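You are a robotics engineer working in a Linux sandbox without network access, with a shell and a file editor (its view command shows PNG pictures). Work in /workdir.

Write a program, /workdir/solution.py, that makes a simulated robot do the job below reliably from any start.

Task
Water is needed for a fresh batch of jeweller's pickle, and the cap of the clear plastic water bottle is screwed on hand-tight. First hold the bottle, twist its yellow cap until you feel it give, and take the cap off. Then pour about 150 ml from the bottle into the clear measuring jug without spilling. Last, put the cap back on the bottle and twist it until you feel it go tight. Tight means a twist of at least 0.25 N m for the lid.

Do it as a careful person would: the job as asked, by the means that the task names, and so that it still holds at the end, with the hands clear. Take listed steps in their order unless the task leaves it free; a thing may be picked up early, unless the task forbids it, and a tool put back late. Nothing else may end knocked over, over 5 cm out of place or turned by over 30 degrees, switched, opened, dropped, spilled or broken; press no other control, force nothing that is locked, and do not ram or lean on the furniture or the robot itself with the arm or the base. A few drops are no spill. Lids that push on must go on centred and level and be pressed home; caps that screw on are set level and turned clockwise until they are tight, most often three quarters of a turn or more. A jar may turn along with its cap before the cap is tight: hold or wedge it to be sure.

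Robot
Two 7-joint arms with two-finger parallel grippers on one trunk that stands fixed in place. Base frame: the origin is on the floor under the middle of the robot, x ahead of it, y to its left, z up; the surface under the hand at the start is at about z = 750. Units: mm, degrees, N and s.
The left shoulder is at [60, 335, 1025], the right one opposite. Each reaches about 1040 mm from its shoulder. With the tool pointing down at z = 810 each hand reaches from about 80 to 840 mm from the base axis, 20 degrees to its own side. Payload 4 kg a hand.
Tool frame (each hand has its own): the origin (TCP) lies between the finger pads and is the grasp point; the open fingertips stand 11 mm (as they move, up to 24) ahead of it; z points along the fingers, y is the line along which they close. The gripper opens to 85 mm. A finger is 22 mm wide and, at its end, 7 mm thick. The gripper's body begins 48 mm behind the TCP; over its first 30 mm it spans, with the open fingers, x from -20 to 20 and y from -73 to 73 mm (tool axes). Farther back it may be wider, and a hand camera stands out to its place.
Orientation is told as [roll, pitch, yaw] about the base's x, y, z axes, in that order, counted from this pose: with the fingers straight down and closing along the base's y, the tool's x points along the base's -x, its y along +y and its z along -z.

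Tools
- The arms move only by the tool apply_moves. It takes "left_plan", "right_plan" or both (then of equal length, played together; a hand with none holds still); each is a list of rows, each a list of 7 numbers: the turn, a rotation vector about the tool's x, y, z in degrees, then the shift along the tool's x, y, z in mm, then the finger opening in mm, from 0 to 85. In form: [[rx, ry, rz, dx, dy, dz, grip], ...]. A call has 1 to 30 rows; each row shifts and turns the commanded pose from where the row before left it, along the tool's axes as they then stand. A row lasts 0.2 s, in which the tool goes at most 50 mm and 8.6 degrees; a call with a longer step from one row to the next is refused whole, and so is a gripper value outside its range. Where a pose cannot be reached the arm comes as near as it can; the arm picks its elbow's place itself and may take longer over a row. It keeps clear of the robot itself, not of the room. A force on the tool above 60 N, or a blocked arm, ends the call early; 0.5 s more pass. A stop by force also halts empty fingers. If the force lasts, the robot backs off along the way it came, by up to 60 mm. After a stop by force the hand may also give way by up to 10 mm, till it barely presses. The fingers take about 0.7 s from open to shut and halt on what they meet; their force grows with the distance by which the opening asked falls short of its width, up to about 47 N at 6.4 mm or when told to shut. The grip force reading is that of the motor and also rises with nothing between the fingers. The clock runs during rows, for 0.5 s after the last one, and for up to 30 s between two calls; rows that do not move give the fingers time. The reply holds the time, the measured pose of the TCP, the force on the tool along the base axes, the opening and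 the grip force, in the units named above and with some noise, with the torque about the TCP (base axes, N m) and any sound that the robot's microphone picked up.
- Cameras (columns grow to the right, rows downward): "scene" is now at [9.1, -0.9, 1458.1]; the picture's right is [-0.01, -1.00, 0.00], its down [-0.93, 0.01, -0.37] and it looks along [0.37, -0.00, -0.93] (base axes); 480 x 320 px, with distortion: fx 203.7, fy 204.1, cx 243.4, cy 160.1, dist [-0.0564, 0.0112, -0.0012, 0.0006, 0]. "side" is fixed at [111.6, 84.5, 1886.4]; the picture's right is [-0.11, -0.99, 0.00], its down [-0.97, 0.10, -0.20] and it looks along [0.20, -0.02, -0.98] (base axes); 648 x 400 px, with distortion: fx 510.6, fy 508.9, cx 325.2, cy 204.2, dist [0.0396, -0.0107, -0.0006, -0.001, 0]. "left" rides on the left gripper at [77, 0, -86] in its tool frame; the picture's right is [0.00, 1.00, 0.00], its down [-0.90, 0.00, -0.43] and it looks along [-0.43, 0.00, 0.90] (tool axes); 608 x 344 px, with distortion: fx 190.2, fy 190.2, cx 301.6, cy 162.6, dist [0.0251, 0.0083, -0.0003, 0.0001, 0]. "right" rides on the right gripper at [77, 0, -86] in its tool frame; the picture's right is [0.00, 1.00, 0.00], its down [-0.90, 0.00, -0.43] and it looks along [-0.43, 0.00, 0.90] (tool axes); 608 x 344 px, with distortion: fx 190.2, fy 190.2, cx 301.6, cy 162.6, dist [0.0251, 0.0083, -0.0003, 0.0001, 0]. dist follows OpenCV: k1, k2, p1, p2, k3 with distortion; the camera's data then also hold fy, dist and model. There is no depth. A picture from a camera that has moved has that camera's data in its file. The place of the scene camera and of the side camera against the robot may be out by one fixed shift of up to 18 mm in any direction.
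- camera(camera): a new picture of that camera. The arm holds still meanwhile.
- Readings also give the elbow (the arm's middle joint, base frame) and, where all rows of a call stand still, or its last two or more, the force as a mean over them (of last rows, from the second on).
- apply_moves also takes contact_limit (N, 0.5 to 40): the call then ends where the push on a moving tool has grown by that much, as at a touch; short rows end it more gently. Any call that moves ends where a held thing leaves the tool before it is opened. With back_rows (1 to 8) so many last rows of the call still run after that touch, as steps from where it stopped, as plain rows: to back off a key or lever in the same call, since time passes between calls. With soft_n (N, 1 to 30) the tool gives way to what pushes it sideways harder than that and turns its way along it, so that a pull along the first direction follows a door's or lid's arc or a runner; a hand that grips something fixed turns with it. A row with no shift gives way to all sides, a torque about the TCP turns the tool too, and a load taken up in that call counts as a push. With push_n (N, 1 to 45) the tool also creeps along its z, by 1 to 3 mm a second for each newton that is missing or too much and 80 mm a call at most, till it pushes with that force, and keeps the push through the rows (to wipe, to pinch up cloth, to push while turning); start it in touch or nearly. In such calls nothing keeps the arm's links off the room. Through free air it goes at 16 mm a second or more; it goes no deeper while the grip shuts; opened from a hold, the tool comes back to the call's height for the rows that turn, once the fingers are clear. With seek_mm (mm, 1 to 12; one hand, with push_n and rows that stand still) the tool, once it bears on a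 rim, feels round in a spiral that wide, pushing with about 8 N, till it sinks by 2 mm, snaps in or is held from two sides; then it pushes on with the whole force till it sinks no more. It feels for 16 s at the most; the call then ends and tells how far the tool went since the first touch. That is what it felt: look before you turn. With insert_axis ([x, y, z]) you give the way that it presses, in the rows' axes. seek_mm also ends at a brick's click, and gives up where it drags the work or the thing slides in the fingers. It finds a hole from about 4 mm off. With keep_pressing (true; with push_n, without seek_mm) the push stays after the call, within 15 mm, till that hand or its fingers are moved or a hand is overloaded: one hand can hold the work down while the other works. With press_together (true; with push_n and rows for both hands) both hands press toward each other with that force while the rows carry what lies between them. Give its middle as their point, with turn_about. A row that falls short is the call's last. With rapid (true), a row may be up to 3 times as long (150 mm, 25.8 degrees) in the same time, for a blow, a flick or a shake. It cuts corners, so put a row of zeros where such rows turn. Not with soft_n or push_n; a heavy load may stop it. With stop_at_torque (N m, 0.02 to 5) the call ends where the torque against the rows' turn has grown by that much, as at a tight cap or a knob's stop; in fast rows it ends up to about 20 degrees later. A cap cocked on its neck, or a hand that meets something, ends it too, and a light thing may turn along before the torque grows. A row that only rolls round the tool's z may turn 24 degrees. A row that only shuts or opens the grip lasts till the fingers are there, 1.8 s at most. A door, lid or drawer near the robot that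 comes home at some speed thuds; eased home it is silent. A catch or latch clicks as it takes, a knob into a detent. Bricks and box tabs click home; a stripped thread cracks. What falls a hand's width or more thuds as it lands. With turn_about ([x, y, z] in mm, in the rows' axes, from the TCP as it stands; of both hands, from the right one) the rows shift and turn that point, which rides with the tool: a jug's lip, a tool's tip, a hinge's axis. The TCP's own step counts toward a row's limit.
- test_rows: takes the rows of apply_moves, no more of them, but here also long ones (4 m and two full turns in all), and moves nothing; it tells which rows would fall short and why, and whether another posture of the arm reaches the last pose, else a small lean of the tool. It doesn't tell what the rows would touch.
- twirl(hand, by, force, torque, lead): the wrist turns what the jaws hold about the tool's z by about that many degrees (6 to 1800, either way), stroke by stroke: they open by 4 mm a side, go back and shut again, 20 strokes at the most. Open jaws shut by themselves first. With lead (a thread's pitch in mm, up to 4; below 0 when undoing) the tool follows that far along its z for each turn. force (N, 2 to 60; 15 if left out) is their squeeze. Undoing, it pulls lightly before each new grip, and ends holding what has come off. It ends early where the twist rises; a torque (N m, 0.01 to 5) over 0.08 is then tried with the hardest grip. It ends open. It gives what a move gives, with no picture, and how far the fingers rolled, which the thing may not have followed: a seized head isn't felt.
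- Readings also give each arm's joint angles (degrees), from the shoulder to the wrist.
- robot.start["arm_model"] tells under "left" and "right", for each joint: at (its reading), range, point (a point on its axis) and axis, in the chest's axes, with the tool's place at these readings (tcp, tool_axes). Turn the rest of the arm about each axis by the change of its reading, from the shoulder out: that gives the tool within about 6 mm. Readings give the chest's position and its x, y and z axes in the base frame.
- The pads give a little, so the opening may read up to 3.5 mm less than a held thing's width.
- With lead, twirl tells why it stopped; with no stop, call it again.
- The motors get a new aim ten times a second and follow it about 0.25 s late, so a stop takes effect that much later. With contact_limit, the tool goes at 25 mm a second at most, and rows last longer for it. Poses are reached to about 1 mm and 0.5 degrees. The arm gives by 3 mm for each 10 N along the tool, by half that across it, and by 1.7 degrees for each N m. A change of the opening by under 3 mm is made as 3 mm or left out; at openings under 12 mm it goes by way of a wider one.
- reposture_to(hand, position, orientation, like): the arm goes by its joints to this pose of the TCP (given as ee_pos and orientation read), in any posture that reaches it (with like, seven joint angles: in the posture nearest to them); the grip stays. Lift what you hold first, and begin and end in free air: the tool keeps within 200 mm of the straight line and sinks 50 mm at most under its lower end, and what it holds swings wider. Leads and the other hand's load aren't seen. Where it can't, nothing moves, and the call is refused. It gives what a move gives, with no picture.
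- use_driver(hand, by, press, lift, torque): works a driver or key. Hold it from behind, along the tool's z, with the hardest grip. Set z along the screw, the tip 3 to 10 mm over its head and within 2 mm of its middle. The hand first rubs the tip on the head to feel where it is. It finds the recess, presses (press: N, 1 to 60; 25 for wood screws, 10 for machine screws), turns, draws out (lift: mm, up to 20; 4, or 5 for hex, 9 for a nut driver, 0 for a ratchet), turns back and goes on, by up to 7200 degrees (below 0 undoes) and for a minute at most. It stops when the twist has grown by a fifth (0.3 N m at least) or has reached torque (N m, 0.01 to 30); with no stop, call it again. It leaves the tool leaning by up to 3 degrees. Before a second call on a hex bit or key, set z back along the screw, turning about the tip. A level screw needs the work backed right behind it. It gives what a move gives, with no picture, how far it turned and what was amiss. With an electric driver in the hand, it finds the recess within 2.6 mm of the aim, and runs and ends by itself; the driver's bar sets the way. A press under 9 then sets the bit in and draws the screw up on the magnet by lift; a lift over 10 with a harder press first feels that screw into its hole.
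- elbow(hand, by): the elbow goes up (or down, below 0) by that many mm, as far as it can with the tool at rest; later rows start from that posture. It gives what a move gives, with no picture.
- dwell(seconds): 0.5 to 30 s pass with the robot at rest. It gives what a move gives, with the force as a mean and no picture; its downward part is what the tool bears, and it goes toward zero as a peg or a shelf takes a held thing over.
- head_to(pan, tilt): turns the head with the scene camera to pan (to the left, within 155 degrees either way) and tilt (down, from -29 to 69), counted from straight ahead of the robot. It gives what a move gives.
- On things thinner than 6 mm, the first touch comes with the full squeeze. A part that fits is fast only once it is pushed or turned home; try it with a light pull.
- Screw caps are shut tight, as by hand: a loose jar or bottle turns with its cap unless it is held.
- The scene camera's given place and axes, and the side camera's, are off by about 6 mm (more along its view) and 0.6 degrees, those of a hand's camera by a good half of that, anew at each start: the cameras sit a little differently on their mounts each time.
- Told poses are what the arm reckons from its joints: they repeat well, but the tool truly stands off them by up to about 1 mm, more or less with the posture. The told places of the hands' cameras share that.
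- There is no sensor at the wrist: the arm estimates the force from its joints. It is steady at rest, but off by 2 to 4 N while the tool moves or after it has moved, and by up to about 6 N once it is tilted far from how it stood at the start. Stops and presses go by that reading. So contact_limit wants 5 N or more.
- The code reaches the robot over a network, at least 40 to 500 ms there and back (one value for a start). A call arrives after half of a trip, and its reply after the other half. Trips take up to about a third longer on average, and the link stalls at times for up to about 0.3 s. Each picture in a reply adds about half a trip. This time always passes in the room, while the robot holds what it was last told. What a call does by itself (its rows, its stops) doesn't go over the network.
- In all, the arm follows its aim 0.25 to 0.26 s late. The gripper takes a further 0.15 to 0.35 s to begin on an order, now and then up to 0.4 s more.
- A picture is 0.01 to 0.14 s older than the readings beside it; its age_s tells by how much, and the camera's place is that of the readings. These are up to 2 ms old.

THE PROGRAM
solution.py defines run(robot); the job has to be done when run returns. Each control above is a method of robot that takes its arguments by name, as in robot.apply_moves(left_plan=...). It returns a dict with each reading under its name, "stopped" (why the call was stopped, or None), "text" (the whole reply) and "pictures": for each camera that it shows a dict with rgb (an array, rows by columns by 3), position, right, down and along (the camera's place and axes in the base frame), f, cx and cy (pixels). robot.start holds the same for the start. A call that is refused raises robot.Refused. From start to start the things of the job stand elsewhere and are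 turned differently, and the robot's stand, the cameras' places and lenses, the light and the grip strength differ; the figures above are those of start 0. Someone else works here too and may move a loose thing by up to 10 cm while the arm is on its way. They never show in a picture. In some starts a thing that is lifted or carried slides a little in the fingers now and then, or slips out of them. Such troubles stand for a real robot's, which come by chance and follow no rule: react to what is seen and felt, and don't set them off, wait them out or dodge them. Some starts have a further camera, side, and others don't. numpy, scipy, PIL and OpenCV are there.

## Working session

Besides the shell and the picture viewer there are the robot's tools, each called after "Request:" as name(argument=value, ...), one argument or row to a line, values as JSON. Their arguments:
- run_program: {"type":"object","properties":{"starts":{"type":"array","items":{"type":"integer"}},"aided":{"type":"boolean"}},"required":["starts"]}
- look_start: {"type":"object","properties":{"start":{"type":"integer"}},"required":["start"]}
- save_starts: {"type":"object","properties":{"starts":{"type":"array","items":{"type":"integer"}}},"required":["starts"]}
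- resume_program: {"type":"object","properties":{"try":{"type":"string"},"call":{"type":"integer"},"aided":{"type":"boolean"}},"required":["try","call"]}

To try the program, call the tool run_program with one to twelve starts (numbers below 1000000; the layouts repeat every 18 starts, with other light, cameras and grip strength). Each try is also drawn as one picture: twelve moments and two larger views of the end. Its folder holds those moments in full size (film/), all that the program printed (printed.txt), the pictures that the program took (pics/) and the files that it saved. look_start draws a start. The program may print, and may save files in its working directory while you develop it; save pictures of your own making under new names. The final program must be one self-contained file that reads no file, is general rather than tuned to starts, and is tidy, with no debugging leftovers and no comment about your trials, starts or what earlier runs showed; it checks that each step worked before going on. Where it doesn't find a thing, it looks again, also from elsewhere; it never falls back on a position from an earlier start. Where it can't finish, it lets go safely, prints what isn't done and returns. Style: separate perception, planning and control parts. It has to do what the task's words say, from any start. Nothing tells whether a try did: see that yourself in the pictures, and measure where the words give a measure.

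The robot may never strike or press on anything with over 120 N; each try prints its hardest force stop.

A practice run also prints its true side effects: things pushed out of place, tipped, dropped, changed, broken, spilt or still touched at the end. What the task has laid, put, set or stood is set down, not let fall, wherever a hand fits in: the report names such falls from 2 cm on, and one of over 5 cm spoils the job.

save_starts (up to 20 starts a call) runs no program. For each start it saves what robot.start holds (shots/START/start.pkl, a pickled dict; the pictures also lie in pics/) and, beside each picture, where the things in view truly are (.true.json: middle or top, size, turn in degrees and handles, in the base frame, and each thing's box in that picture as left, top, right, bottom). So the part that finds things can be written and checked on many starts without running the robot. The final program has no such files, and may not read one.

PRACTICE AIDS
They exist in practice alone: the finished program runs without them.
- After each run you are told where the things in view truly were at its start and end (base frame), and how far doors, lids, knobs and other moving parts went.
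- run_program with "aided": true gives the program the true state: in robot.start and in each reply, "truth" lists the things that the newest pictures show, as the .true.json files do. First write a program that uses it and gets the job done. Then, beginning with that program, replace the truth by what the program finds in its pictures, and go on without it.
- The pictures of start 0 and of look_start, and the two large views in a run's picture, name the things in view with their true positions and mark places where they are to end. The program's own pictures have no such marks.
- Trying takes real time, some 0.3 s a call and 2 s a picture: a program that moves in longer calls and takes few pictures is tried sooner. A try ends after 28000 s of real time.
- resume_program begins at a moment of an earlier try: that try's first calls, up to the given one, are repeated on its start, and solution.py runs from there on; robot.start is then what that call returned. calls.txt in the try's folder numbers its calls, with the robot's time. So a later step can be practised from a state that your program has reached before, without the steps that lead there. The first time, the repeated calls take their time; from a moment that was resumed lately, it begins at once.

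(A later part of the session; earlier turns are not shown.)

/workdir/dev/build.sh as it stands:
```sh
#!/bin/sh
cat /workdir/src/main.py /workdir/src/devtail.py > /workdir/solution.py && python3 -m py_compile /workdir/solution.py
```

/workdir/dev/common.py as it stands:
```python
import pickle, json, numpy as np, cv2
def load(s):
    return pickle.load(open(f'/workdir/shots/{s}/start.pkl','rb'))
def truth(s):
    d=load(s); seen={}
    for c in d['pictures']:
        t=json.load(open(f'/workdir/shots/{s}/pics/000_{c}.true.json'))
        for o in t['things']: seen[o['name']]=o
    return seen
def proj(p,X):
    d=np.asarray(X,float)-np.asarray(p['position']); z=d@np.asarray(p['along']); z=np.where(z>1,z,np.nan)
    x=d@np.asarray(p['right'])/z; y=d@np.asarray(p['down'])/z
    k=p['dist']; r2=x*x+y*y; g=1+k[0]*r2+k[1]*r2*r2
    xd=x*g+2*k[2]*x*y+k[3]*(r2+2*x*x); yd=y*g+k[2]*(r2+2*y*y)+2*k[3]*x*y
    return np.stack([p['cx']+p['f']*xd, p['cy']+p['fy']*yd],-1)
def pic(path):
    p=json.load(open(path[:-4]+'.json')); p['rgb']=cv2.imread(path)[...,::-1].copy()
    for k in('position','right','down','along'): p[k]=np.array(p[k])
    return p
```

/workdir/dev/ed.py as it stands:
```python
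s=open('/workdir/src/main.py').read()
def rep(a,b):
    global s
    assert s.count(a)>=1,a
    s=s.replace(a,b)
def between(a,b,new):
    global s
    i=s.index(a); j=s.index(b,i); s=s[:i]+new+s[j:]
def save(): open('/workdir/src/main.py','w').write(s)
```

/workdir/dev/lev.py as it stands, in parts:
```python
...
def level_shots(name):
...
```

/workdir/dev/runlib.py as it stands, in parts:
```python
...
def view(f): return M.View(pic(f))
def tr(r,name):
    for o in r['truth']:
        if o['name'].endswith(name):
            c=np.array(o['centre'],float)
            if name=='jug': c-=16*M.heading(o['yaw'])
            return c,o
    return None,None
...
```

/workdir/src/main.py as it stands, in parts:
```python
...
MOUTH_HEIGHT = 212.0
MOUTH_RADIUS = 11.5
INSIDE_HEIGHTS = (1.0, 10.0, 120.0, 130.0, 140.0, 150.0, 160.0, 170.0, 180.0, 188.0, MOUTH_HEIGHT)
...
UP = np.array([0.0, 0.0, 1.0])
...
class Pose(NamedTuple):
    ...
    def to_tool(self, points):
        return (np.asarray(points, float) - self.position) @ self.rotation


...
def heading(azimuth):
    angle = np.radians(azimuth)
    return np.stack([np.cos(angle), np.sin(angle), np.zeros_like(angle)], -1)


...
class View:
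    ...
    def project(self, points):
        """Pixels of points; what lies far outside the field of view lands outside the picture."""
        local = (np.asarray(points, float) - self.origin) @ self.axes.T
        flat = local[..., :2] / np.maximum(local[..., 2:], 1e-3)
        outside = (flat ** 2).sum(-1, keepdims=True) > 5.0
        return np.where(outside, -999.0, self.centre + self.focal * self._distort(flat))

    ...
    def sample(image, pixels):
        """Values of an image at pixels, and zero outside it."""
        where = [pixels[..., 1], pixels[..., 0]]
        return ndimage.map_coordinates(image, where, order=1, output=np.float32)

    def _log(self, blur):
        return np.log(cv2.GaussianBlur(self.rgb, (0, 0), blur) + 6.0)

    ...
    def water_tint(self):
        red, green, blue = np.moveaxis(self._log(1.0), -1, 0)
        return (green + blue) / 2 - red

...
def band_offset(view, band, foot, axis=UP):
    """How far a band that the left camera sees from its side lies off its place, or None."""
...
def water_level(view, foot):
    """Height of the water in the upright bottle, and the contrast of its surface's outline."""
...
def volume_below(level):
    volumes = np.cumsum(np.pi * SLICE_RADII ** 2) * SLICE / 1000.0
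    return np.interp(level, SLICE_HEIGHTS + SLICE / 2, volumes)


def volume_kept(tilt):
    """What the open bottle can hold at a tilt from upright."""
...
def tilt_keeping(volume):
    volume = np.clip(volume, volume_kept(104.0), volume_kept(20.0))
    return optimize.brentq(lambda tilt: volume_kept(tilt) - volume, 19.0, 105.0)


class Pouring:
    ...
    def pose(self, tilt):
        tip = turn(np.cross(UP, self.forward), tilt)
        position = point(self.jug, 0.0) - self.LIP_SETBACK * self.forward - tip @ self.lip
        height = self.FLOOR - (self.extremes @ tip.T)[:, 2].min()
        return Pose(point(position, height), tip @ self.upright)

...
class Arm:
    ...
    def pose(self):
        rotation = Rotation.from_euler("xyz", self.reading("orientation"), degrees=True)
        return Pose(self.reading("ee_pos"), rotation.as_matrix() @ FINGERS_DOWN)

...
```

```bash
cd /workdir/dev && cat > t5.py <<'E'
from lev import *
from scipy import optimize
names={'010_start4':178,'010_start6':131,'010_start13':136,'010_start14':148,'010_start15':152,'009_start0':0,'009_start1':0,'009_start2':0,'009_start5':0,'009_start7':0}
r0=30.
H=(0,128,134,139,150,160,170,180,188,212); R=(r0,r0,r0-.8,r0-2,24,20,16,12.5,11.5,11.5)
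def sc(v,tint,c,lv,arc):
    r=np.interp(lv,H,R)[...,None,None]; c=c[...,None,:]
    p=v.project(c+r*arc); o=v.project(c+(r+1)*arc)-p; o/=np.linalg.norm(o,axis=-1,keepdims=True)+1e-9
    g=lambda ms:np.mean([v.sample(tint,p+m*o) for m in ms],0)
    return np.clip(g((-1,-2))-g((1,2)),-.1,.1).mean(-1)
for n,sp in names.items():
    o=''
    for k,v,f,r in level_shots(n):
        off=M.band_offset(v,M.RING,f); f=f+off
        L=v._log(0.8); tint=L[...,1]-L[...,0]
        aw=f-v.origin; az=np.degrees(np.arctan2(aw[1],aw[0])); arc=M.heading(az+np.arange(-135,136,5.)); fw=M.heading(az); sd=M.heading(az+90)
        lv=np.arange(15,175,.5); s=sc(v,tint,f+lv[:,None]*M.UP,lv,arc); l0=lv[np.argmax(s)]
        G=np.stack(np.meshgrid(l0+np.arange(-14,14.1,.5),np.arange(-9,9.1,.5),np.arange(-2,2.1,1),indexing='ij'),-1)
        s=sc(v,tint,f+G[...,:1]*M.UP+G[...,1:2]*fw+G[...,2:]*sd,G[...,0],arc); b=G[np.unravel_index(np.argmax(s),s.shape)]
        c,ob=tr(r,'bottle'); t=pose(r,'left').to_tool(c)
        o+='\n    %.1f -> %.1f fw %.1f sd %.1f s %.0f | ring %s true %s t%g w%g'%(l0,*b,s.max()*1e3,np.round(off@pose(r,'left').rotation,1),np.round(t,1),ob['tilt'],r['r']['left_width'])
    print(n[4:],sp,o)
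E
python3 t5.py
```

```text
start4 178 
    118.5 -> 116.0 fw 2.0 sd 1.0 s 73 | ring [-9.5  3.   1.5] true [-6.7  0.7  2.3] t0 w59.7
    118.0 -> 116.5 fw 1.5 sd 0.0 s 72 | ring [-9.   2.1  2.9] true [-8.5  0.5  1.9] t1 w59.7
    85.0 -> 83.0 fw 1.5 sd 0.0 s 84 | ring [-9.5  3.4  2.4] true [-7.7  0.7  2.3] t0 w59.7
    68.5 -> 63.0 fw 4.0 sd 0.0 s 78 | ring [-9.3  2.7  2.9] true [-7.5  0.6  1.9] t0 w59.7
    61.5 -> 51.0 fw 6.5 sd 0.0 s 75 | ring [-10.3   3.5  -0.6] true [-8.1  1.   0.5] t1 w59.3
    75.5 -> 61.5 fw 9.0 sd 2.0 s 84 | ring [-16.7   4.2  -7.1] true [-11.2   0.9  -1.8] t3 w57.8
start6 131 
    138.5 -> 141.5 fw -2.5 sd 0.0 s 73 | ring [ 0.1 -4.9 -3.5] true [-7.1  0.2  1.8] t0 w58.8
    139.0 -> 144.0 fw -4.0 sd -1.0 s 63 | ring [-0.1 -6.2 -4. ] true [-6.9 -0.5  1.9] t0 w58.8
    111.0 -> 109.0 fw 2.5 sd 0.0 s 75 | ring [ 0.5 -4.4 -3.4] true [-6.7  0.3  2.3] t0 w58.8
    93.0 -> 93.0 fw 0.0 sd 1.0 s 83 | ring [ 0.2 -3.7 -3.5] true [-6.8 -0.3  2.4] t0 w58.8
    92.5 -> 92.5 fw 0.0 sd 0.0 s 82 | ring [ 0.1 -4.  -3.1] true [-6.8  0.2  2.8] t0 w58.8
start13 136 
    132.5 -> 133.0 fw -0.5 sd 0.0 s 64 | ring [-1.7 -6.6  8. ] true [-7.9  0.9  2. ] t0 w58.9
    133.0 -> 133.5 fw -1.0 sd 1.0 s 72 | ring [-1.7 -6.9  7.1] true [-7.3  0.7  2.4] t0 w58.9
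    102.5 -> 101.5 fw 1.0 sd 1.0 s 78 | ring [-1.3 -6.2  8.7] true [-7.6  1.6  2.6] t0 w58.9
    84.0 -> 83.0 fw 1.5 sd 1.0 s 84 | ring [-1.  -6.1  9.5] true [-7.5  1.5  2.4] t0 w58.9
    85.0 -> 82.5 fw 2.0 sd 1.0 s 85 | ring [-1.2 -6.5  8.4] true [-6.7  0.6  2.1] t0 w58.9
start14 148 
    102.0 -> 101.0 fw 1.0 sd 1.0 s 82 | ring [-4.6 -2.6  2.1] true [-6.4  0.2  2.2] t0 w59.6
    103.0 -> 101.5 fw 1.0 sd 1.0 s 75 | ring [-4.7 -2.1  1.6] true [-7.  -0.2  2.2] t0 w59.6
    71.0 -> 64.0 fw 5.0 sd 2.0 s 81 | ring [-4.5 -0.9  2.6] true [-6.3 -0.6  2.1] t1 w59.6
    52.5 -> 47.5 fw 2.5 sd 2.0 s 68 | ring [-4.7 -0.9  2.4] true [-6.6 -0.6  1.9] t0 w59.6
    51.0 -> 50.0 fw 1.0 sd 2.0 s 72 | ring [-3.9 -0.9  3.3] true [-6.4 -0.7  2.6] t1 w59.6
start15 152 
    106.5 -> 106.5 fw -0.5 sd 1.0 s 66 | ring [ 0.5 -6.1 -2.1] true [-6.3 -0.1  2.5] t0 w58.5
    106.5 -> 107.5 fw -1.5 sd 0.0 s 71 | ring [ 0.5 -7.8 -1.6] true [-7.4 -0.8  2.6] t0 w58.5
    73.5 -> 72.0 fw 1.5 sd 0.0 s 83 | ring [ 0.7 -8.8 -2. ] true [-7.3 -0.5  2.5] t1 w58.5
    52.0 -> 48.5 fw 2.5 sd 0.0 s 62 | ring [ 0.6 -7.1 -1.7] true [-7.2 -0.1  2. ] t0 w58.5
    53.5 -> 48.0 fw 3.5 sd 0.0 s 70 | ring [ 0.9 -6.9 -1.8] true [-6.3  0.3  3. ] t0 w58.5
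start0 0 
    135.0 -> 135.0 fw -1.0 sd 1.0 s 71 | ring [-2.5 -0.9 -0.9] true [-7.6 -0.5  3.6] t0 w57.9
    134.5 -> 131.5 fw 3.5 sd 1.0 s 72 | ring [-2.2 -1.2  0.3] true [-6.9  0.2  3.9] t0 w57.9
    108.5 -> 107.5 fw 0.0 sd 2.0 s 77 | ring [-1.7 -0.5  1.5] true [-7.1  0.5  4.2] t1 w57.9
    88.0 -> 86.0 fw 0.5 sd 2.0 s 86 | ring [-1.8  0.4  1.4] true [-7.4  0.3  3.6] t1 w57.9
    87.0 -> 86.5 fw 0.0 sd 2.0 s 93 | ring [-1.8 -1.1  1.2] true [-6.7  0.3  3.6] t0 w57.9
start1 0 
    129.5 -> 128.5 fw 1.0 sd 1.0 s 76 | ring [2.  2.5 8. ] true [-6.7  0.1  2.2] t0 w59.6
    130.0 -> 129.0 fw 1.0 sd 1.0 s 81 | ring [1.4 2.6 8.2] true [-8.2 -0.2  1.6] t0 w59.2
    102.5 -> 104.0 fw -1.5 sd 1.0 s 78 | ring [1.7 3.  8.5] true [-7.2  0.2  2.1] t0 w59.2
    88.5 -> 85.5 fw 3.5 sd 1.0 s 82 | ring [0.4 2.3 5.8] true [-8.3 -0.4  1.4] t1 w59.2
    84.5 -> 79.5 fw 5.0 sd 1.0 s 83 | ring [0.3 2.5 5.2] true [-8.  -0.3  1.3] t1 w58.4
    84.5 -> 78.5 fw 5.5 sd 0.0 s 84 | ring [0.1 1.7 4.7] true [-8.5  0.1  1.1] t1 w58.4
start2 0 
    126.0 -> 125.0 fw 1.0 sd 1.0 s 78 | ring [-0.2  0.7 -2.6] true [-7.6  0.1  2.8] t0 w59.7
    126.5 -> 126.0 fw 0.5 sd 1.0 s 71 | ring [ 0.1  0.2 -2. ] true [-7.   0.4  2.5] t0 w59.7
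    95.5 -> 97.0 fw -1.0 sd 1.0 s 80 | ring [-0.  -0.1 -1.8] true [-7.5  0.1  2.7] t0 w59.7
    74.5 -> 76.0 fw -1.5 sd 1.0 s 82 | ring [ 0.4  0.5 -0.4] true [-6.7  0.6  2.9] t0 w59.7
    74.0 -> 73.0 fw 0.5 sd 1.0 s 80 | ring [ 0.5  0.9 -0.4] true [-6.7  0.1  2.4] t0 w59.7
start5 0 
    134.0 -> 137.0 fw -2.5 sd 0.0 s 76 | ring [-0.8  0.9  4.3] true [-6.4  0.6  2.7] t0 w59.2
    134.0 -> 137.0 fw -3.5 sd 0.0 s 64 | ring [-0.6  0.4  5.5] true [-7.5  0.3  2.8] t0 w59.2
    107.0 -> 106.0 fw 0.5 sd 1.0 s 75 | ring [-0.6  1.2  4.9] true [-6.8 -0.2  2.7] t0 w59.2
    86.5 -> 85.5 fw 1.0 sd 0.0 s 85 | ring [-1.4  0.3  5.5] true [-7.2 -0.2  2.9] t0 w59.2
    87.5 -> 85.5 fw 1.5 sd 0.0 s 85 | ring [-0.5  1.5  5.2] true [-6.8  0.3  3.1] t0 w58.8
start7 0 
    127.5 -> 125.5 fw 2.0 sd 1.0 s 68 | ring [ 3.5  4.  -0.3] true [-7.5 -0.3  2.6] t0 w58
    127.5 -> 127.0 fw 0.5 sd 0.0 s 65 | ring [3.7 3.1 0.9] true [-6.6 -0.6  2.5] t0 w58
    100.5 -> 99.5 fw 0.5 sd 1.0 s 75 | ring [3.7 3.8 0.7] true [-7.3 -0.6  2.3] t0 w58
    80.0 -> 77.0 fw 2.5 sd 1.0 s 84 | ring [4.  4.4 1.2] true [-7.2 -0.7  2.3] t0 w58
    79.0 -> 77.0 fw 2.5 sd 1.0 s 85 | ring [4.  4.4 1. ] true [-6.4 -0.3  2.4] t0 w58
```

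```bash
cd /workdir/src && cat > /tmp/e.py <<'E'
from ed import *
between("INSIDE_HEIGHTS = ","BODY_GRIP_HEIGHT",'''INSIDE_HEIGHTS = (2.0, 128.0, 134.0, 140.0, 150.0, 160.0, 170.0, 180.0, 188.0, MOUTH_HEIGHT)
INSIDE_RADII = (30.0, 30.0, 29.2, 27.7, 24.0, 20.0, 16.0, 12.5, MOUTH_RADIUS, MOUTH_RADIUS)
''')
between("    def water_tint(self):","    def bare_table",'''    def water_tint(self):
        """Green against red, which tells water from air and is blind to the label's blue."""
        log = self._log(0.8)
        return log[..., 1] - log[..., 0]

''')
between("def water_level(view, foot):","class TableMap",'''def water_level(view, foot):
    """Height of the water in the upright bottle, and the contrast of its surface's outline."""
    away = foot - view.origin
    arc = heading(np.degrees(np.arctan2(away[1], away[0])) + np.arange(-125.0, 126.0, 5.0))
    levels = np.arange(15.0, 175.0, 0.5)
    radii = np.interp(levels, INSIDE_HEIGHTS, INSIDE_RADII)
    rims = foot + levels[:, None, None] * UP + radii[:, None, None] * arc
    pixels = view.project(rims)
    outward = view.project(rims + arc) - pixels
    outward /= np.linalg.norm(outward, axis=-1, keepdims=True) + 1e-9
    step = sum(-np.sign(margin) / 2 * view.sample(view.water_tint, pixels + margin * outward)
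               for margin in (-2.0, -1.0, 1.0, 2.0))
    contrast = ndimage.gaussian_filter1d(np.clip(step, -0.08, 0.08).mean(-1), 2.0)
    best = np.argmax(contrast)
    return levels[best], contrast[best]


''')
save()
E
PYTHONPATH=../dev python3 /tmp/e.py && cd ../dev && cat > t6.py <<'E'
from runlib import *
D=[(86.4,85),(88.6,68.5),(90,55.5),(83.1,111.5),(85.4,93),(83.9,102.5),(86.2,84.7),(88.5,71),(91,51.5),(87.9,73.5),(90.4,53),(83,109),(85.8,87.5),(84,103),(84.8,96),(87.4,74),(83,106.5),(85.7,87.3),(84.2,100.5),(87.2,79.3)]
for t,l in sorted(D): print(t,l,round(t-M.tilt_keeping(M.volume_below(l)),2))
print([(t,round(M.volume_kept(t))) for t in (70,75,80,85,90,95,100)])
E
python3 t6.py
```

```text
83 106.5 1.67
83 109 2.02
83.1 111.5 2.48
83.9 102.5 2.02
84 103 2.19
84.2 100.5 2.05
84.8 96 2.05
85.4 93 2.25
85.7 87.3 1.8
85.8 87.5 1.93
86.2 84.7 1.96
86.4 85 2.2
87.2 79.3 2.26
87.4 74 1.78
87.9 73.5 2.21
88.5 71 2.49
88.6 68.5 2.26
90 55.5 1.96
90.4 53 2.03
91 51.5 2.43
[(70, 421), (75, 389), (80, 322), (85, 217), (90, 111), (95, 39), (100, 11)]
```

```bash
cd /workdir && dev/build.sh
```

```text
(no output)
```

Request:
run_program(
  starts=[8,9,10,11,12,16,17,3,19,22,33,42],
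  aided=true,
)

```text
start 8: the program ran to its end; ended at 254 s after 100 calls; force stops 0; side effects: none; picture: runs/011_start8/film.png
truly, at the start (base frame, mm): water bottle middle [265.0, 263.0, 856.0], turned 60.0 degrees; measuring jug middle [366.0, -328.0, 822.0], turned -94.0 degrees; lid middle [265.0, 263.0, 960.0], turned 60.0 degrees; butane can middle [480.0, 407.0, 833.0], turned 90.0 degrees; torch igniter button middle [665.0, 225.0, 897.0], slid to -0.0 (shut 0.0, open 5.0); torch gas knob middle [665.0, 250.0, 875.0], turned to 0.0 degrees (shut 0.0, open 120.0); lilac case lid middle [522.0, 53.0, 822.0], turned to -0.0 degrees (shut 0.0, open 105.0)
truly, at the end (base frame, mm): water bottle middle [355.0, 183.0, 856.0], turned 60.0 degrees; measuring jug middle [366.0, -328.0, 822.0], turned -94.0 degrees; lid middle [355.0, 183.0, 960.0], turned 60.0 degrees; brush pot middle [510.0, -480.0, 792.0], turned 90.0 degrees; bench lamp middle [610.0, -576.0, 985.0], turned 90.0 degrees; lilac case lid middle [522.0, 53.0, 822.0], turned to -0.0 degrees (shut 0.0, open 105.0); lamp button middle [564.0, -616.0, 776.0], slid to -0.0 (shut 0.0, open 3.0); flux brush middle [484.0, -339.0, 753.0], turned 94.0 degrees; torch igniter button middle [665.0, 225.0, 897.0], slid to -0.0 (shut 0.0, open 5.0); butane can middle [480.0, 407.0, 833.0], turned 90.0 degrees; torch gas knob middle [665.0, 250.0, 875.0], turned to 0.0 degrees (shut 0.0, open 120.0); flux dish middle [570.0, -350.0, 760.0], turned 90.0 degrees; lilac case middle [522.0, 53.0, 784.0], turned 90.0 degrees; butane blowtorch middle [665.0, 209.0, 821.0], turned 90.0 degrees
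truly, parts that move: torch igniter button slides from 0 (shut) to 5 (open) mm: -0 at the start, -0 to -0 on the way, -0 at the end; torch gas knob turns from 0 (shut) to 120 (open) degrees: 0 at the start, 0 to 0 on the way, 0 at the end; lilac case lid turns from 0 (shut) to 105 (open) degrees: -0 at the start, -0 to -0 on the way, -0 at the end; third hand jaw turns from 0 (shut) to 10 (open) degrees: -0 at the start, -0 to -0 on the way, -0 at the end; third hand swivel turns from -80 (shut) to 80 (open) degrees: 0 at the start, 0 to 0 on the way, 0 at the end; third hand arm turns from -25 (shut) to 50 (open) degrees: 0 at the start, 0 to 0 on the way, 0 at the end; lamp button slides from 0 (shut) to 3 (open) mm: -0 at the start, -0 to -0 on the way, -0 at the end; vice jaw slides from 0 (shut) to 38 (open) mm: 0 at the start, 0 to 0 on the way, 0 at the end
Not done: the bottle could not be gripped

start 9: the program ran to its end; ended at 237 s after 86 calls; force stops 0; side effects: none; picture: runs/011_start9/film.png
truly, at the start (base frame, mm): water bottle middle [384.0, 240.0, 856.0], turned 34.0 degrees; measuring jug middle [263.0, -344.0, 822.0], turned 20.0 degrees; lid middle [384.0, 240.0, 960.0], turned 34.0 degrees; butane can middle [405.0, 400.0, 833.0], turned 90.0 degrees; lilac case lid middle [522.0, 104.0, 822.0], turned to -0.0 degrees (shut 0.0, open 105.0); steel heat shield middle [539.0, -45.0, 785.0], turned 90.0 degrees; torch igniter button middle [665.0, 275.0, 897.0], slid to -0.0 (shut 0.0, open 5.0); torch gas knob middle [665.0, 300.0, 875.0], turned to 0.0 degrees (shut 0.0, open 120.0); lilac case middle [521.0, 104.0, 784.0], turned 90.0 degrees; third hand swivel middle [640.0, -71.0, 818.0], turned to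 0.0 degrees (shut -80.0, open 80.0); third hand arm middle [660.0, -101.0, 818.0], turned to 0.0 degrees (shut -25.0, open 50.0)
truly, at the end (base frame, mm): water bottle middle [345.0, 220.0, 856.0], turned 34.0 degrees; measuring jug middle [263.0, -344.0, 822.0], turned 20.0 degrees; lid middle [345.0, 220.0, 960.0], turned 34.0 degrees; butane can middle [405.0, 400.0, 833.0], turned 90.0 degrees; bench lamp middle [610.0, -526.0, 985.0], turned 90.0 degrees; lilac case lid middle [522.0, 104.0, 822.0], turned to -0.0 degrees (shut 0.0, open 105.0); brush pot middle [510.0, -430.0, 792.0], turned 90.0 degrees; torch igniter button middle [665.0, 275.0, 897.0], slid to -0.0 (shut 0.0, open 5.0); lilac case middle [521.0, 104.0, 784.0], turned 90.0 degrees; torch gas knob middle [665.0, 300.0, 875.0], turned to 0.0 degrees (shut 0.0, open 120.0)
truly, parts that move: lilac case lid turns from 0 (shut) to 105 (open) degrees: -0 at the start, -0 to -0 on the way, -0 at the end; torch igniter button slides from 0 (shut) to 5 (open) mm: -0 at the start, -0 to -0 on the way, -0 at the end; torch gas knob turns from 0 (shut) to 120 (open) degrees: 0 at the start, 0 to 0 on the way, 0 at the end; third hand swivel turns from -80 (shut) to 80 (open) degrees: 0 at the start, 0 to 0 on the way, 0 at the end; third hand arm turns from -25 (shut) to 50 (open) degrees: 0 at the start, 0 to 0 on the way, 0 at the end; lamp button slides from 0 (shut) to 3 (open) mm: -0 at the start, -0 to -0 on the way, -0 at the end
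Not done: the bottle could not be gripped

start 10: the program ran to its end; ended at 355 s after 148 calls; force stops 0; side effects: water is still touched; picture: runs/011_start10/film.png
truly, at the start (base frame, mm): water bottle middle [281.0, 185.0, 856.0], turned -121.0 degrees; measuring jug middle [288.0, -413.0, 822.0], turned -18.0 degrees; lid middle [281.0, 185.0, 960.0], turned -121.0 degrees; torch igniter button middle [665.0, 225.0, 897.0], slid to -0.0 (shut 0.0, open 5.0); lilac case lid middle [522.0, 53.0, 822.0], turned to -0.0 degrees (shut 0.0, open 105.0); butane can middle [545.0, 350.0, 833.0], turned 90.0 degrees; torch gas knob middle [665.0, 250.0, 875.0], turned to 0.0 degrees (shut 0.0, open 120.0); lilac case middle [522.0, 53.0, 784.0], turned 90.0 degrees; butane blowtorch middle [665.0, 209.0, 821.0], turned 90.0 degrees; steel heat shield middle [539.0, -95.0, 785.0], turned 90.0 degrees; ring cone middle [565.0, 450.0, 789.0], turned 90.0 degrees
truly, at the end (base frame, mm): water bottle middle [281.0, 188.0, 858.0], turned -110.0 degrees; measuring jug middle [310.0, -405.0, 822.0], turned 8.0 degrees; lid middle [254.0, 139.0, 756.0], turned 152.0 degrees; lilac case lid middle [522.0, 53.0, 822.0], turned to -0.0 degrees (shut 0.0, open 105.0); lilac case middle [522.0, 53.0, 784.0], turned 90.0 degrees; butane can middle [545.0, 350.0, 833.0], turned 90.0 degrees; steel heat shield middle [539.0, -95.0, 785.0], turned 90.0 degrees; torch igniter button middle [665.0, 225.0, 897.0], slid to -0.0 (shut 0.0, open 5.0); torch gas knob middle [665.0, 250.0, 875.0], turned to 0.0 degrees (shut 0.0, open 120.0); butane blowtorch middle [665.0, 209.0, 821.0], turned 90.0 degrees; ring cone middle [565.0, 450.0, 789.0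], turned 90.0 degrees; wide silver ring middle [690.0, 330.0, 760.0], turned 90.0 degrees
truly, parts that move: torch igniter button slides from 0 (shut) to 5 (open) mm: -0 at the start, -0 to -0 on the way, -0 at the end; lilac case lid turns from 0 (shut) to 105 (open) degrees: -0 at the start, -0 to -0 on the way, -0 at the end; torch gas knob turns from 0 (shut) to 120 (open) degrees: 0 at the start, 0 to 0 on the way, 0 at the end; third hand jaw turns from 0 (shut) to 10 (open) degrees: -0 at the start, -0 to -0 on the way, -0 at the end; third hand swivel turns from -80 (shut) to 80 (open) degrees: 0 at the start, 0 to 0 on the way, 0 at the end; third hand arm turns from -25 (shut) to 50 (open) degrees: 0 at the start, 0 to 0 on the way, 0 at the end; lamp button slides from 0 (shut) to 3 (open) mm: -0 at the start, -0 to -0 on the way, -0 at the end
Not done: the cap did not go tight

start 11: the program ran to its end; ended at 299 s after 162 calls; force stops 0; side effects: none; picture: runs/011_start11/film.png
truly, at the start (base frame, mm): water bottle middle [433.0, 112.0, 856.0], turned 22.0 degrees; measuring jug middle [353.0, -286.0, 822.0], turned 151.0 degrees; lid middle [433.0, 112.0, 960.0], turned 22.0 degrees; steel heat shield middle [589.0, -45.0, 785.0], turned 90.0 degrees; quench bowl middle [605.0, -175.0, 773.0], turned 90.0 degrees; flux brush middle [534.0, -289.0, 753.0], turned 94.0 degrees; third hand swivel middle [690.0, -71.0, 818.0], turned to 0.0 degrees (shut -80.0, open 80.0); third hand jaw middle [720.0, -139.0, 826.0], turned to -0.0 degrees (shut 0.0, open 10.0); third hand arm middle [710.0, -101.0, 818.0], turned to 0.0 degrees (shut -25.0, open 50.0); lilac case lid middle [572.0, 103.0, 822.0], turned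 to -0.0 degrees (shut 0.0, open 105.0); flux dish middle [620.0, -300.0, 760.0], turned 90.0 degrees
truly, at the end (base frame, mm): water bottle middle [413.0, 113.0, 856.0], turned 30.0 degrees; measuring jug middle [353.0, -286.0, 822.0], turned 151.0 degrees; lid middle [413.0, 113.0, 960.0], turned 142.0 degrees; bench lamp middle [660.0, -526.0, 985.0], turned 90.0 degrees; brush pot middle [560.0, -430.0, 792.0], turned 90.0 degrees; butane can middle [456.0, 400.0, 833.0], turned 90.0 degrees; lilac case lid middle [572.0, 103.0, 822.0], turned to -0.0 degrees (shut 0.0, open 105.0); lamp button middle [614.0, -566.0, 776.0], slid to -0.0 (shut 0.0, open 3.0); flux brush middle [534.0, -289.0, 753.0], turned 94.0 degrees; lilac case middle [572.0, 103.0, 784.0], turned 90.0 degrees; flux dish middle [620.0, -300.0, 760.0], turned 90.0 degrees
truly, parts that move: third hand swivel turns from -80 (shut) to 80 (open) degrees: 0 at the start, 0 to 0 on the way, 0 at the end; third hand jaw turns from 0 (shut) to 10 (open) degrees: -0 at the start, -0 to -0 on the way, -0 at the end; third hand arm turns from -25 (shut) to 50 (open) degrees: 0 at the start, 0 to 0 on the way, 0 at the end; lilac case lid turns from 0 (shut) to 105 (open) degrees: -0 at the start, -0 to -0 on the way, -0 at the end; lamp button slides from 0 (shut) to 3 (open) mm: -0 at the start, -0 to -0 on the way, -0 at the end; torch igniter button slides from 0 (shut) to 5 (open) mm: -0 at the start, -0 to -0 on the way, -0 at the end; torch gas knob turns from 0 (shut) to 120 (open) degrees: 0 at the start, 0 to 0 on the way, 0 at the end

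start 12: the program ran to its end; ended at 231 s after 102 calls; force stops 0; side effects: none; picture: runs/011_start12/film.png
truly, at the start (base frame, mm): water bottle middle [266.0, 90.0, 856.0], turned -2.0 degrees; measuring jug middle [345.0, -266.0, 822.0], turned 79.0 degrees; lid middle [266.0, 90.0, 960.0], turned -2.0 degrees; lilac case lid middle [522.0, 104.0, 822.0], turned to -0.0 degrees (shut 0.0, open 105.0); torch igniter button middle [665.0, 275.0, 897.0], slid to -0.0 (shut 0.0, open 5.0); lilac case middle [521.0, 104.0, 784.0], turned 90.0 degrees; quench bowl middle [555.0, -175.0, 773.0], turned 90.0 degrees; torch gas knob middle [665.0, 300.0, 875.0], turned to 0.0 degrees (shut 0.0, open 120.0); steel heat shield middle [539.0, -45.0, 785.0], turned 90.0 degrees; third hand swivel middle [640.0, -71.0, 818.0], turned to 0.0 degrees (shut -80.0, open 80.0); third hand jaw middle [670.0, -139.0, 826.0], turned to -0.0 degrees (shut 0.0, open 10.0); third hand arm middle [660.0, -101.0, 818.0], turned to 0.0 degrees (shut -25.0, open 50.0); flux brush middle [484.0, -289.0, 753.0], turned 94.0 degrees; butane blowtorch middle [665.0, 260.0, 821.0], turned 90.0 degrees; flux dish middle [570.0, -300.0, 760.0], turned 90.0 degrees; butane can middle [563.0, 400.0, 833.0], turned 90.0 degrees
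truly, at the end (base frame, mm): water bottle middle [266.0, 91.0, 856.0], turned -1.0 degrees; measuring jug middle [345.0, -266.0, 822.0], turned 79.0 degrees; lid middle [266.0, 91.0, 960.0], turned 124.0 degrees; brush pot middle [510.0, -430.0, 792.0], turned 90.0 degrees; bench lamp middle [610.0, -526.0, 985.0], turned 90.0 degrees; lamp button middle [564.0, -566.0, 776.0], slid to -0.0 (shut 0.0, open 3.0); lilac case lid middle [522.0, 104.0, 822.0], turned to -0.0 degrees (shut 0.0, open 105.0); flux brush middle [484.0, -289.0, 753.0], turned 94.0 degrees; flux dish middle [570.0, -300.0, 760.0], turned 90.0 degrees; lilac case middle [521.0, 104.0, 784.0], turned 90.0 degrees
truly, parts that move: lilac case lid turns from 0 (shut) to 105 (open) degrees: -0 at the start, -0 to -0 on the way, -0 at the end; torch igniter button slides from 0 (shut) to 5 (open) mm: -0 at the start, -0 to -0 on the way, -0 at the end; torch gas knob turns from 0 (shut) to 120 (open) degrees: 0 at the start, 0 to 0 on the way, 0 at the end; third hand swivel turns from -80 (shut) to 80 (open) degrees: 0 at the start, 0 to 0 on the way, 0 at the end; third hand jaw turns from 0 (shut) to 10 (open) degrees: -0 at the start, -0 to -0 on the way, -0 at the end; third hand arm turns from -25 (shut) to 50 (open) degrees: 0 at the start, 0 to 0 on the way, 0 at the end; lamp button slides from 0 (shut) to 3 (open) mm: -0 at the start, -0 to -0 on the way, -0 at the end

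start 16: the program ran to its end; ended at 322 s after 133 calls; force stops 0; side effects: none; picture: runs/011_start16/film.png
truly, at the start (base frame, mm): water bottle middle [396.0, 290.0, 856.0], turned -86.0 degrees; measuring jug middle [505.0, -262.0, 822.0], turned -179.0 degrees; lid middle [396.0, 290.0, 960.0], turned -86.0 degrees; lilac case lid middle [672.0, 53.0, 822.0], turned to -0.0 degrees (shut 0.0, open 105.0); steel heat shield middle [689.0, -95.0, 785.0], turned 90.0 degrees; lilac case middle [672.0, 53.0, 784.0], turned 90.0 degrees; third hand swivel middle [790.0, -121.0, 818.0], turned to 0.0 degrees (shut -80.0, open 80.0); quench bowl middle [705.0, -225.0, 773.0], turned 90.0 degrees
truly, at the end (base frame, mm): water bottle middle [396.0, 292.0, 856.0], turned -87.0 degrees; measuring jug middle [505.0, -262.0, 822.0], turned -179.0 degrees; lid middle [396.0, 292.0, 960.0], turned 32.0 degrees; butane can middle [583.0, 350.0, 833.0], turned 90.0 degrees; brush pot middle [660.0, -480.0, 792.0], turned 90.0 degrees; flux brush middle [634.0, -339.0, 753.0], turned 94.0 degrees; bench lamp middle [760.0, -576.0, 985.0], turned 90.0 degrees
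truly, parts that move: lilac case lid turns from 0 (shut) to 105 (open) degrees: -0 at the start, -0 to -0 on the way, -0 at the end; third hand swivel turns from -80 (shut) to 80 (open) degrees: 0 at the start, 0 to 0 on the way, 0 at the end; third hand jaw turns from 0 (shut) to 10 (open) degrees: -0 at the start, -0 to -0 on the way, -0 at the end; third hand arm turns from -25 (shut) to 50 (open) degrees: 0 at the start, 0 to 0 on the way, 0 at the end; torch igniter button slides from 0 (shut) to 5 (open) mm: -0 at the start, -0 to -0 on the way, -0 at the end; torch gas knob turns from 0 (shut) to 120 (open) degrees: 0 at the start, 0 to 0 on the way, 0 at the end

start 17: the program ran to its end; ended at 231 s after 86 calls; force stops 0; side effects: none; picture: runs/011_start17/film.png
truly, at the start (base frame, mm): water bottle middle [392.0, 223.0, 856.0], turned -104.0 degrees; measuring jug middle [376.0, -319.0, 822.0], turned -95.0 degrees; lid middle [392.0, 223.0, 960.0], turned -104.0 degrees; butane can middle [404.0, 400.0, 833.0], turned 90.0 degrees; torch igniter button middle [665.0, 275.0, 897.0], slid to -0.0 (shut 0.0, open 5.0); lilac case lid middle [522.0, 103.0, 822.0], turned to -0.0 degrees (shut 0.0, open 105.0); torch gas knob middle [665.0, 300.0, 875.0], turned to 0.0 degrees (shut 0.0, open 120.0); lilac case middle [522.0, 103.0, 784.0], turned 90.0 degrees; steel heat shield middle [539.0, -45.0, 785.0], turned 90.0 degrees; butane blowtorch middle [665.0, 259.0, 821.0], turned 90.0 degrees; third hand swivel middle [640.0, -71.0, 818.0], turned to 0.0 degrees (shut -80.0, open 80.0)
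truly, at the end (base frame, mm): water bottle middle [362.0, 192.0, 856.0], turned -106.0 degrees; measuring jug middle [376.0, -319.0, 822.0], turned -95.0 degrees; lid middle [362.0, 192.0, 960.0], turned -106.0 degrees; bench lamp middle [610.0, -526.0, 985.0], turned 90.0 degrees; brush pot middle [510.0, -430.0, 792.0], turned 90.0 degrees; lilac case lid middle [522.0, 103.0, 822.0], turned to -0.0 degrees (shut 0.0, open 105.0); lamp button middle [564.0, -566.0, 776.0], slid to -0.0 (shut 0.0, open 3.0); butane can middle [404.0, 400.0, 833.0], turned 90.0 degrees; torch igniter button middle [665.0, 275.0, 897.0], slid to -0.0 (shut 0.0, open 5.0); lilac case middle [522.0, 103.0, 784.0], turned 90.0 degrees; flux brush middle [484.0, -289.0, 753.0], turned 94.0 degrees; torch gas knob middle [665.0, 300.0, 875.0], turned to 0.0 degrees (shut 0.0, open 120.0); flux dish middle [570.0, -300.0, 760.0], turned 90.0 degrees; steel heat shield middle [539.0, -45.0, 785.0], turned 90.0 degrees; butane blowtorch middle [665.0, 259.0, 821.0], turned 90.0 degrees; bench lamp plug middle [550.0, -868.0, 900.0], turned -180.0 degrees
truly, parts that move: torch igniter button slides from 0 (shut) to 5 (open) mm: -0 at the start, -0 to -0 on the way, -0 at the end; lilac case lid turns from 0 (shut) to 105 (open) degrees: -0 at the start, -0 to -0 on the way, -0 at the end; torch gas knob turns from 0 (shut) to 120 (open) degrees: 0 at the start, 0 to 0 on the way, 0 at the end; third hand swivel turns from -80 (shut) to 80 (open) degrees: 0 at the start, 0 to 0 on the way, 0 at the end; third hand jaw turns from 0 (shut) to 10 (open) degrees: -0 at the start, -0 to -0 on the way, -0 at the end; lamp button slides from 0 (shut) to 3 (open) mm: -0 at the start, -0 to -0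 on the way, -0 at the end
Not done: the bottle could not be gripped

start 3: the program ran to its end; ended at 232 s after 103 calls; force stops 0; side effects: none; picture: runs/011_start3/film.png
truly, at the start (base frame, mm): water bottle middle [274.0, 76.0, 856.0], turned -170.0 degrees; measuring jug middle [306.0, -196.0, 822.0], turned -98.0 degrees; lid middle [274.0, 76.0, 960.0], turned -170.0 degrees; lilac case lid middle [572.0, 153.0, 822.0], turned to -0.0 degrees (shut 0.0, open 105.0); butane can middle [530.0, 353.0, 833.0], turned 90.0 degrees
truly, at the end (base frame, mm): water bottle middle [275.0, 76.0, 856.0], turned -171.0 degrees; measuring jug middle [306.0, -196.0, 822.0], turned -98.0 degrees; lid middle [275.0, 76.0, 960.0], turned -48.0 degrees; brush pot middle [560.0, -380.0, 792.0], turned 90.0 degrees; bench lamp middle [660.0, -476.0, 985.0], turned 90.0 degrees; lilac case lid middle [572.0, 153.0, 822.0], turned to -0.0 degrees (shut 0.0, open 105.0); flux brush middle [534.0, -239.0, 753.0], turned 94.0 degrees; butane can middle [530.0, 353.0, 833.0], turned 90.0 degrees
truly, parts that move: lilac case lid turns from 0 (shut) to 105 (open) degrees: -0 at the start, -0 to -0 on the way, -0 at the end; third hand swivel turns from -80 (shut) to 80 (open) degrees: 0 at the start, 0 to 0 on the way, 0 at the end; third hand jaw turns from 0 (shut) to 10 (open) degrees: -0 at the start, -0 to -0 on the way, -0 at the end; third hand arm turns from -25 (shut) to 50 (open) degrees: 0 at the start, 0 to 0 on the way, 0 at the end; lamp button slides from 0 (shut) to 3 (open) mm: -0 at the start, -0 to -0 on the way, -0 at the end

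start 19: the program ran to its end; ended at 313 s after 133 calls; force stops 0; side effects: none; picture: runs/011_start19/film.png
truly, at the start (base frame, mm): water bottle middle [216.0, 108.0, 856.0], turned 80.0 degrees; measuring jug middle [335.0, -232.0, 822.0], turned -130.0 degrees; lid middle [216.0, 108.0, 960.0], turned 80.0 degrees; butane can middle [422.0, 350.0, 833.0], turned 90.0 degrees; torch igniter button middle [665.0, 225.0, 897.0], slid to -0.0 (shut 0.0, open 5.0); torch gas knob middle [665.0, 250.0, 875.0], turned to 0.0 degrees (shut 0.0, open 120.0); lilac case lid middle [522.0, 54.0, 822.0], turned to -0.0 degrees (shut 0.0, open 105.0); steel heat shield middle [539.0, -95.0, 785.0], turned 90.0 degrees; butane blowtorch middle [665.0, 210.0, 821.0], turned 90.0 degrees; third hand swivel middle [640.0, -121.0, 818.0], turned to 0.0 degrees (shut -80.0, open 80.0); quench bowl middle [555.0, -225.0, 773.0], turned 90.0 degrees; lilac case middle [521.0, 54.0, 784.0], turned 90.0 degrees
truly, at the end (base frame, mm): water bottle middle [214.0, 108.0, 856.0], turned 80.0 degrees; measuring jug middle [335.0, -232.0, 822.0], turned -130.0 degrees; lid middle [214.0, 108.0, 960.0], turned -161.0 degrees; brush pot middle [510.0, -480.0, 792.0], turned 90.0 degrees; flux brush middle [485.0, -339.0, 753.0], turned 94.0 degrees; bench lamp middle [610.0, -576.0, 985.0], turned 90.0 degrees; flux dish middle [570.0, -350.0, 760.0], turned 90.0 degrees; quench bowl middle [555.0, -225.0, 773.0], turned 90.0 degrees; lilac case lid middle [522.0, 54.0, 822.0], turned to -0.0 degrees (shut 0.0, open 105.0); butane can middle [422.0, 350.0, 833.0], turned 90.0 degrees
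truly, parts that move: torch igniter button slides from 0 (shut) to 5 (open) mm: -0 at the start, -0 to -0 on the way, -0 at the end; torch gas knob turns from 0 (shut) to 120 (open) degrees: 0 at the start, 0 to 0 on the way, 0 at the end; lilac case lid turns from 0 (shut) to 105 (open) degrees: -0 at the start, -0 to -0 on the way, -0 at the end; third hand swivel turns from -80 (shut) to 80 (open) degrees: 0 at the start, 0 to 0 on the way, 0 at the end; third hand jaw turns from 0 (shut) to 10 (open) degrees: -0 at the start, -0 to -0 on the way, -0 at the end; third hand arm turns from -25 (shut) to 50 (open) degrees: 0 at the start, 0 to 0 on the way, 0 at the end; lamp button slides from 0 (shut) to 3 (open) mm: -0 at the start, -0 to -0 on the way, -0 at the end

start 22: the program ran to its end; ended at 253 s after 118 calls; force stops 0; side effects: none; picture: runs/011_start22/film.png
truly, at the start (base frame, mm): water bottle middle [215.0, 186.0, 856.0], turned -17.0 degrees; measuring jug middle [248.0, -26.0, 822.0], turned 99.0 degrees; lid middle [215.0, 186.0, 960.0], turned -17.0 degrees; butane can middle [413.0, 450.0, 833.0], turned 90.0 degrees; ring cone middle [433.0, 550.0, 789.0], turned 90.0 degrees; lilac case lid middle [522.0, 154.0, 822.0], turned to -0.0 degrees (shut 0.0, open 105.0); torch igniter button middle [665.0, 325.0, 897.0], slid to -0.0 (shut 0.0, open 5.0); steel heat shield middle [538.0, 5.0, 785.0], turned 90.0 degrees; torch gas knob middle [665.0, 350.0, 875.0], turned to 0.0 degrees (shut 0.0, open 120.0); third hand swivel middle [640.0, -21.0, 818.0], turned to 0.0 degrees (shut -80.0, open 80.0); lilac case middle [521.0, 154.0, 784.0], turned 90.0 degrees; vice jaw middle [574.0, 690.0, 803.0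], slid to 0.0 (shut 0.0, open 38.0); third hand arm middle [660.0, -51.0, 818.0], turned to 0.0 degrees (shut -25.0, open 50.0)
truly, at the end (base frame, mm): water bottle middle [216.0, 185.0, 856.0], turned -17.0 degrees; measuring jug middle [248.0, -26.0, 822.0], turned 99.0 degrees; lid middle [216.0, 185.0, 960.0], turned -140.0 degrees; butane can middle [413.0, 450.0, 833.0], turned 90.0 degrees; flux brush middle [484.0, -239.0, 753.0], turned 94.0 degrees; brush pot middle [510.0, -380.0, 792.0], turned 90.0 degrees; quench bowl middle [555.0, -125.0, 773.0], turned 90.0 degrees; flux dish middle [570.0, -250.0, 760.0], turned 90.0 degrees; lilac case lid middle [522.0, 154.0, 822.0], turned to -0.0 degrees (shut 0.0, open 105.0)
truly, parts that move: lilac case lid turns from 0 (shut) to 105 (open) degrees: -0 at the start, -0 to -0 on the way, -0 at the end; torch igniter button slides from 0 (shut) to 5 (open) mm: -0 at the start, -0 to -0 on the way, -0 at the end; torch gas knob turns from 0 (shut) to 120 (open) degrees: 0 at the start, 0 to 0 on the way, 0 at the end; third hand swivel turns from -80 (shut) to 80 (open) degrees: 0 at the start, 0 to 0 on the way, 0 at the end; vice jaw slides from 0 (shut) to 38 (open) mm: 0 at the start, 0 to 0 on the way, 0 at the end; third hand arm turns from -25 (shut) to 50 (open) degrees: 0 at the start, 0 to 0 on the way, 0 at the end; third hand jaw turns from 0 (shut) to 10 (open) degrees: -0 at the start, -0 to -0 on the way, -0 at the end

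start 33: the program ran to its end; ended at 279 s after 136 calls; force stops 0; side effects: none; picture: runs/011_start33/film.png
truly, at the start (base frame, mm): water bottle middle [212.0, 148.0, 856.0], turned -155.0 degrees; measuring jug middle [271.0, -121.0, 822.0], turned -70.0 degrees; lid middle [212.0, 148.0, 960.0], turned -155.0 degrees; butane can middle [430.0, 400.0, 833.0], turned 90.0 degrees; lilac case lid middle [522.0, 103.0, 822.0], turned to -0.0 degrees (shut 0.0, open 105.0); ring cone middle [450.0, 500.0, 789.0], turned 90.0 degrees; steel heat shield middle [539.0, -45.0, 785.0], turned 90.0 degrees; torch igniter button middle [665.0, 275.0, 897.0], slid to -0.0 (shut 0.0, open 5.0); torch gas knob middle [665.0, 300.0, 875.0], turned to 0.0 degrees (shut 0.0, open 120.0); lilac case middle [522.0, 103.0, 784.0], turned 90.0 degrees; vice jaw middle [574.0, 640.0, 803.0], slid to 0.0 (shut 0.0, open 38.0); third hand swivel middle [640.0, -71.0, 818.0], turned to 0.0 degrees (shut -80.0, open 80.0); third hand arm middle [660.0, -101.0, 818.0], turned to 0.0 degrees (shut -25.0, open 50.0); quench bowl middle [555.0, -175.0, 773.0], turned 90.0 degrees; butane blowtorch middle [665.0, 259.0, 821.0], turned 90.0 degrees; third hand jaw middle [670.0, -139.0, 826.0], turned to -0.0 degrees (shut 0.0, open 10.0)
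truly, at the end (base frame, mm): water bottle middle [213.0, 148.0, 856.0], turned -153.0 degrees; measuring jug middle [271.0, -121.0, 822.0], turned -69.0 degrees; lid middle [213.0, 148.0, 960.0], turned -34.0 degrees; flux brush middle [484.0, -289.0, 753.0], turned 94.0 degrees; brush pot middle [510.0, -430.0, 792.0], turned 90.0 degrees; quench bowl middle [555.0, -175.0, 773.0], turned 90.0 degrees; flux dish middle [570.0, -300.0, 760.0], turned 90.0 degrees; lilac case lid middle [522.0, 103.0, 822.0], turned to -0.0 degrees (shut 0.0, open 105.0)
truly, parts that move: lilac case lid turns from 0 (shut) to 105 (open) degrees: -0 at the start, -0 to -0 on the way, -0 at the end; torch igniter button slides from 0 (shut) to 5 (open) mm: -0 at the start, -0 to -0 on the way, -0 at the end; torch gas knob turns from 0 (shut) to 120 (open) degrees: 0 at the start, 0 to 0 on the way, 0 at the end; vice jaw slides from 0 (shut) to 38 (open) mm: 0 at the start, 0 to 0 on the way, 0 at the end; third hand swivel turns from -80 (shut) to 80 (open) degrees: 0 at the start, 0 to 0 on the way, 0 at the end; third hand arm turns from -25 (shut) to 50 (open) degrees: 0 at the start, 0 to 0 on the way, 0 at the end; third hand jaw turns from 0 (shut) to 10 (open) degrees: -0 at the start, -0 to -0 on the way, -0 at the end; vice crank turns from 0 (shut) to 3420 (open) degrees: 0 at the start, 0 to 0 on the way, 0 at the end

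start 42: the program ran to its end; ended at 267 s after 125 calls; force stops 0; side effects: none; picture: runs/011_start42/film.png
truly, at the start (base frame, mm): water bottle middle [263.0, 261.0, 856.0], turned -102.0 degrees; measuring jug middle [342.0, -135.0, 822.0], turned 71.0 degrees; lid middle [263.0, 261.0, 960.0], turned -102.0 degrees; lilac case lid middle [522.0, 104.0, 822.0], turned to -0.0 degrees (shut 0.0, open 105.0); steel heat shield middle [539.0, -45.0, 785.0], turned 90.0 degrees; lilac case middle [521.0, 104.0, 784.0], turned 90.0 degrees; butane can middle [405.0, 400.0, 833.0], turned 90.0 degrees; third hand swivel middle [640.0, -71.0, 818.0], turned to 0.0 degrees (shut -80.0, open 80.0); torch igniter button middle [665.0, 275.0, 897.0], slid to -0.0 (shut 0.0, open 5.0); third hand arm middle [660.0, -101.0, 818.0], turned to 0.0 degrees (shut -25.0, open 50.0); quench bowl middle [555.0, -175.0, 773.0], turned 90.0 degrees; third hand jaw middle [670.0, -139.0, 826.0], turned to -0.0 degrees (shut 0.0, open 10.0); ring cone middle [425.0, 500.0, 789.0], turned 90.0 degrees; third hand stand middle [640.0, -71.0, 781.0], turned 90.0 degrees
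truly, at the end (base frame, mm): water bottle middle [262.0, 251.0, 856.0], turned -104.0 degrees; measuring jug middle [342.0, -135.0, 822.0], turned 71.0 degrees; lid middle [262.0, 251.0, 960.0], turned -110.0 degrees; butane can middle [405.0, 400.0, 833.0], turned 90.0 degrees; brush pot middle [510.0, -430.0, 792.0], turned 90.0 degrees; flux brush middle [484.0, -289.0, 753.0], turned 94.0 degrees; flux dish middle [570.0, -300.0, 760.0], turned 90.0 degrees; bench lamp middle [610.0, -526.0, 985.0], turned 90.0 degrees; quench bowl middle [555.0, -175.0, 773.0], turned 90.0 degrees; ring cone middle [425.0, 500.0, 789.0], turned 90.0 degrees
truly, parts that move: lilac case lid turns from 0 (shut) to 105 (open) degrees: -0 at the start, -0 to -0 on the way, -0 at the end; third hand swivel turns from -80 (shut) to 80 (open) degrees: 0 at the start, 0 to 0 on the way, 0 at the end; torch igniter button slides from 0 (shut) to 5 (open) mm: -0 at the start, -0 to -0 on the way, -0 at the end; third hand arm turns from -25 (shut) to 50 (open) degrees: 0 at the start, 0 to 0 on the way, 0 at the end; third hand jaw turns from 0 (shut) to 10 (open) degrees: -0 at the start, -0 to -0 on the way, -0 at the end; lamp button slides from 0 (shut) to 3 (open) mm: -0 at the start, -0 to -0 on the way, -0 at the end; torch gas knob turns from 0 (shut) to 120 (open) degrees: 0 at the start, 0 to 0 on the way, 0 at the end; vice jaw slides from 0 (shut) to 38 (open) mm: 0 at the start, 0 to 0 on the way, 0 at the end
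```

```bash
cd /workdir/dev && python3 slip.py 011 && for s in 8 9 17; do echo == $s; grep -E '# (work|approach|shift|held)|>>' ../runs/011_start$s/log.txt | cut -c1-170 | head -12; done
```

```text
011_start10 55 bottle slid [-2.4 -0.1 -2.1] w58.8 t66; 66 bottle slid [-4.4  0.5 -0.6] w58.5 t70; 73 bottle slid [-2.9 -0.3  0.1] w58.5 t4; 86 jug MOVED [21.  1.  0.]
011_start11 59 bottle slid [-2.7  0.2  0.9] w59.1 t0; 97 bottle slid [-3.8  0.3 -0. ] w58.4 t0
011_start12 
011_start16 
011_start17 
011_start19 
011_start22 
011_start3 
011_start33 
011_start42 
011_start8 
011_start9 
== 8
      # work place [264.3 252.0] -90.0
      # shift check [264.6 263.6]
      # approach None None
      # work place [353.9 182.0] -90.0
      # shift check [264.0 253.8]
      # approach None None
      # work place [354.9 182.0] -85.0
      # approach None None
      # work place [354.8 181.9] -90.0
      # approach None None
      # work place [354.9 182.2] -90.0
      # approach None None
== 9
      # work place [343.5 219.4] -75.0
      # shift check [384.1 239.9]
      # approach None None
      # work place [344.2 218.9] -75.0
      # approach None None
      # work place [344.2 219.0] -75.0
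      # approach None None
      # work place [344.2 219.0] -75.0
      # approach None None
      # work place [344.1 219.0] -75.0
      # approach None None
== 17
      # work place [362.3 192.3] -75.0
      # shift check [391.3 223.9]
      # approach None None
      # work place [362.5 191.4] -75.0
      # approach None None
      # work place [362.4 191.3] -75.0
      # approach None None
      # work place [362.6 191.4] -75.0
      # approach None None
      # work place [362.2 191.6] -75.0
      # approach None None
```

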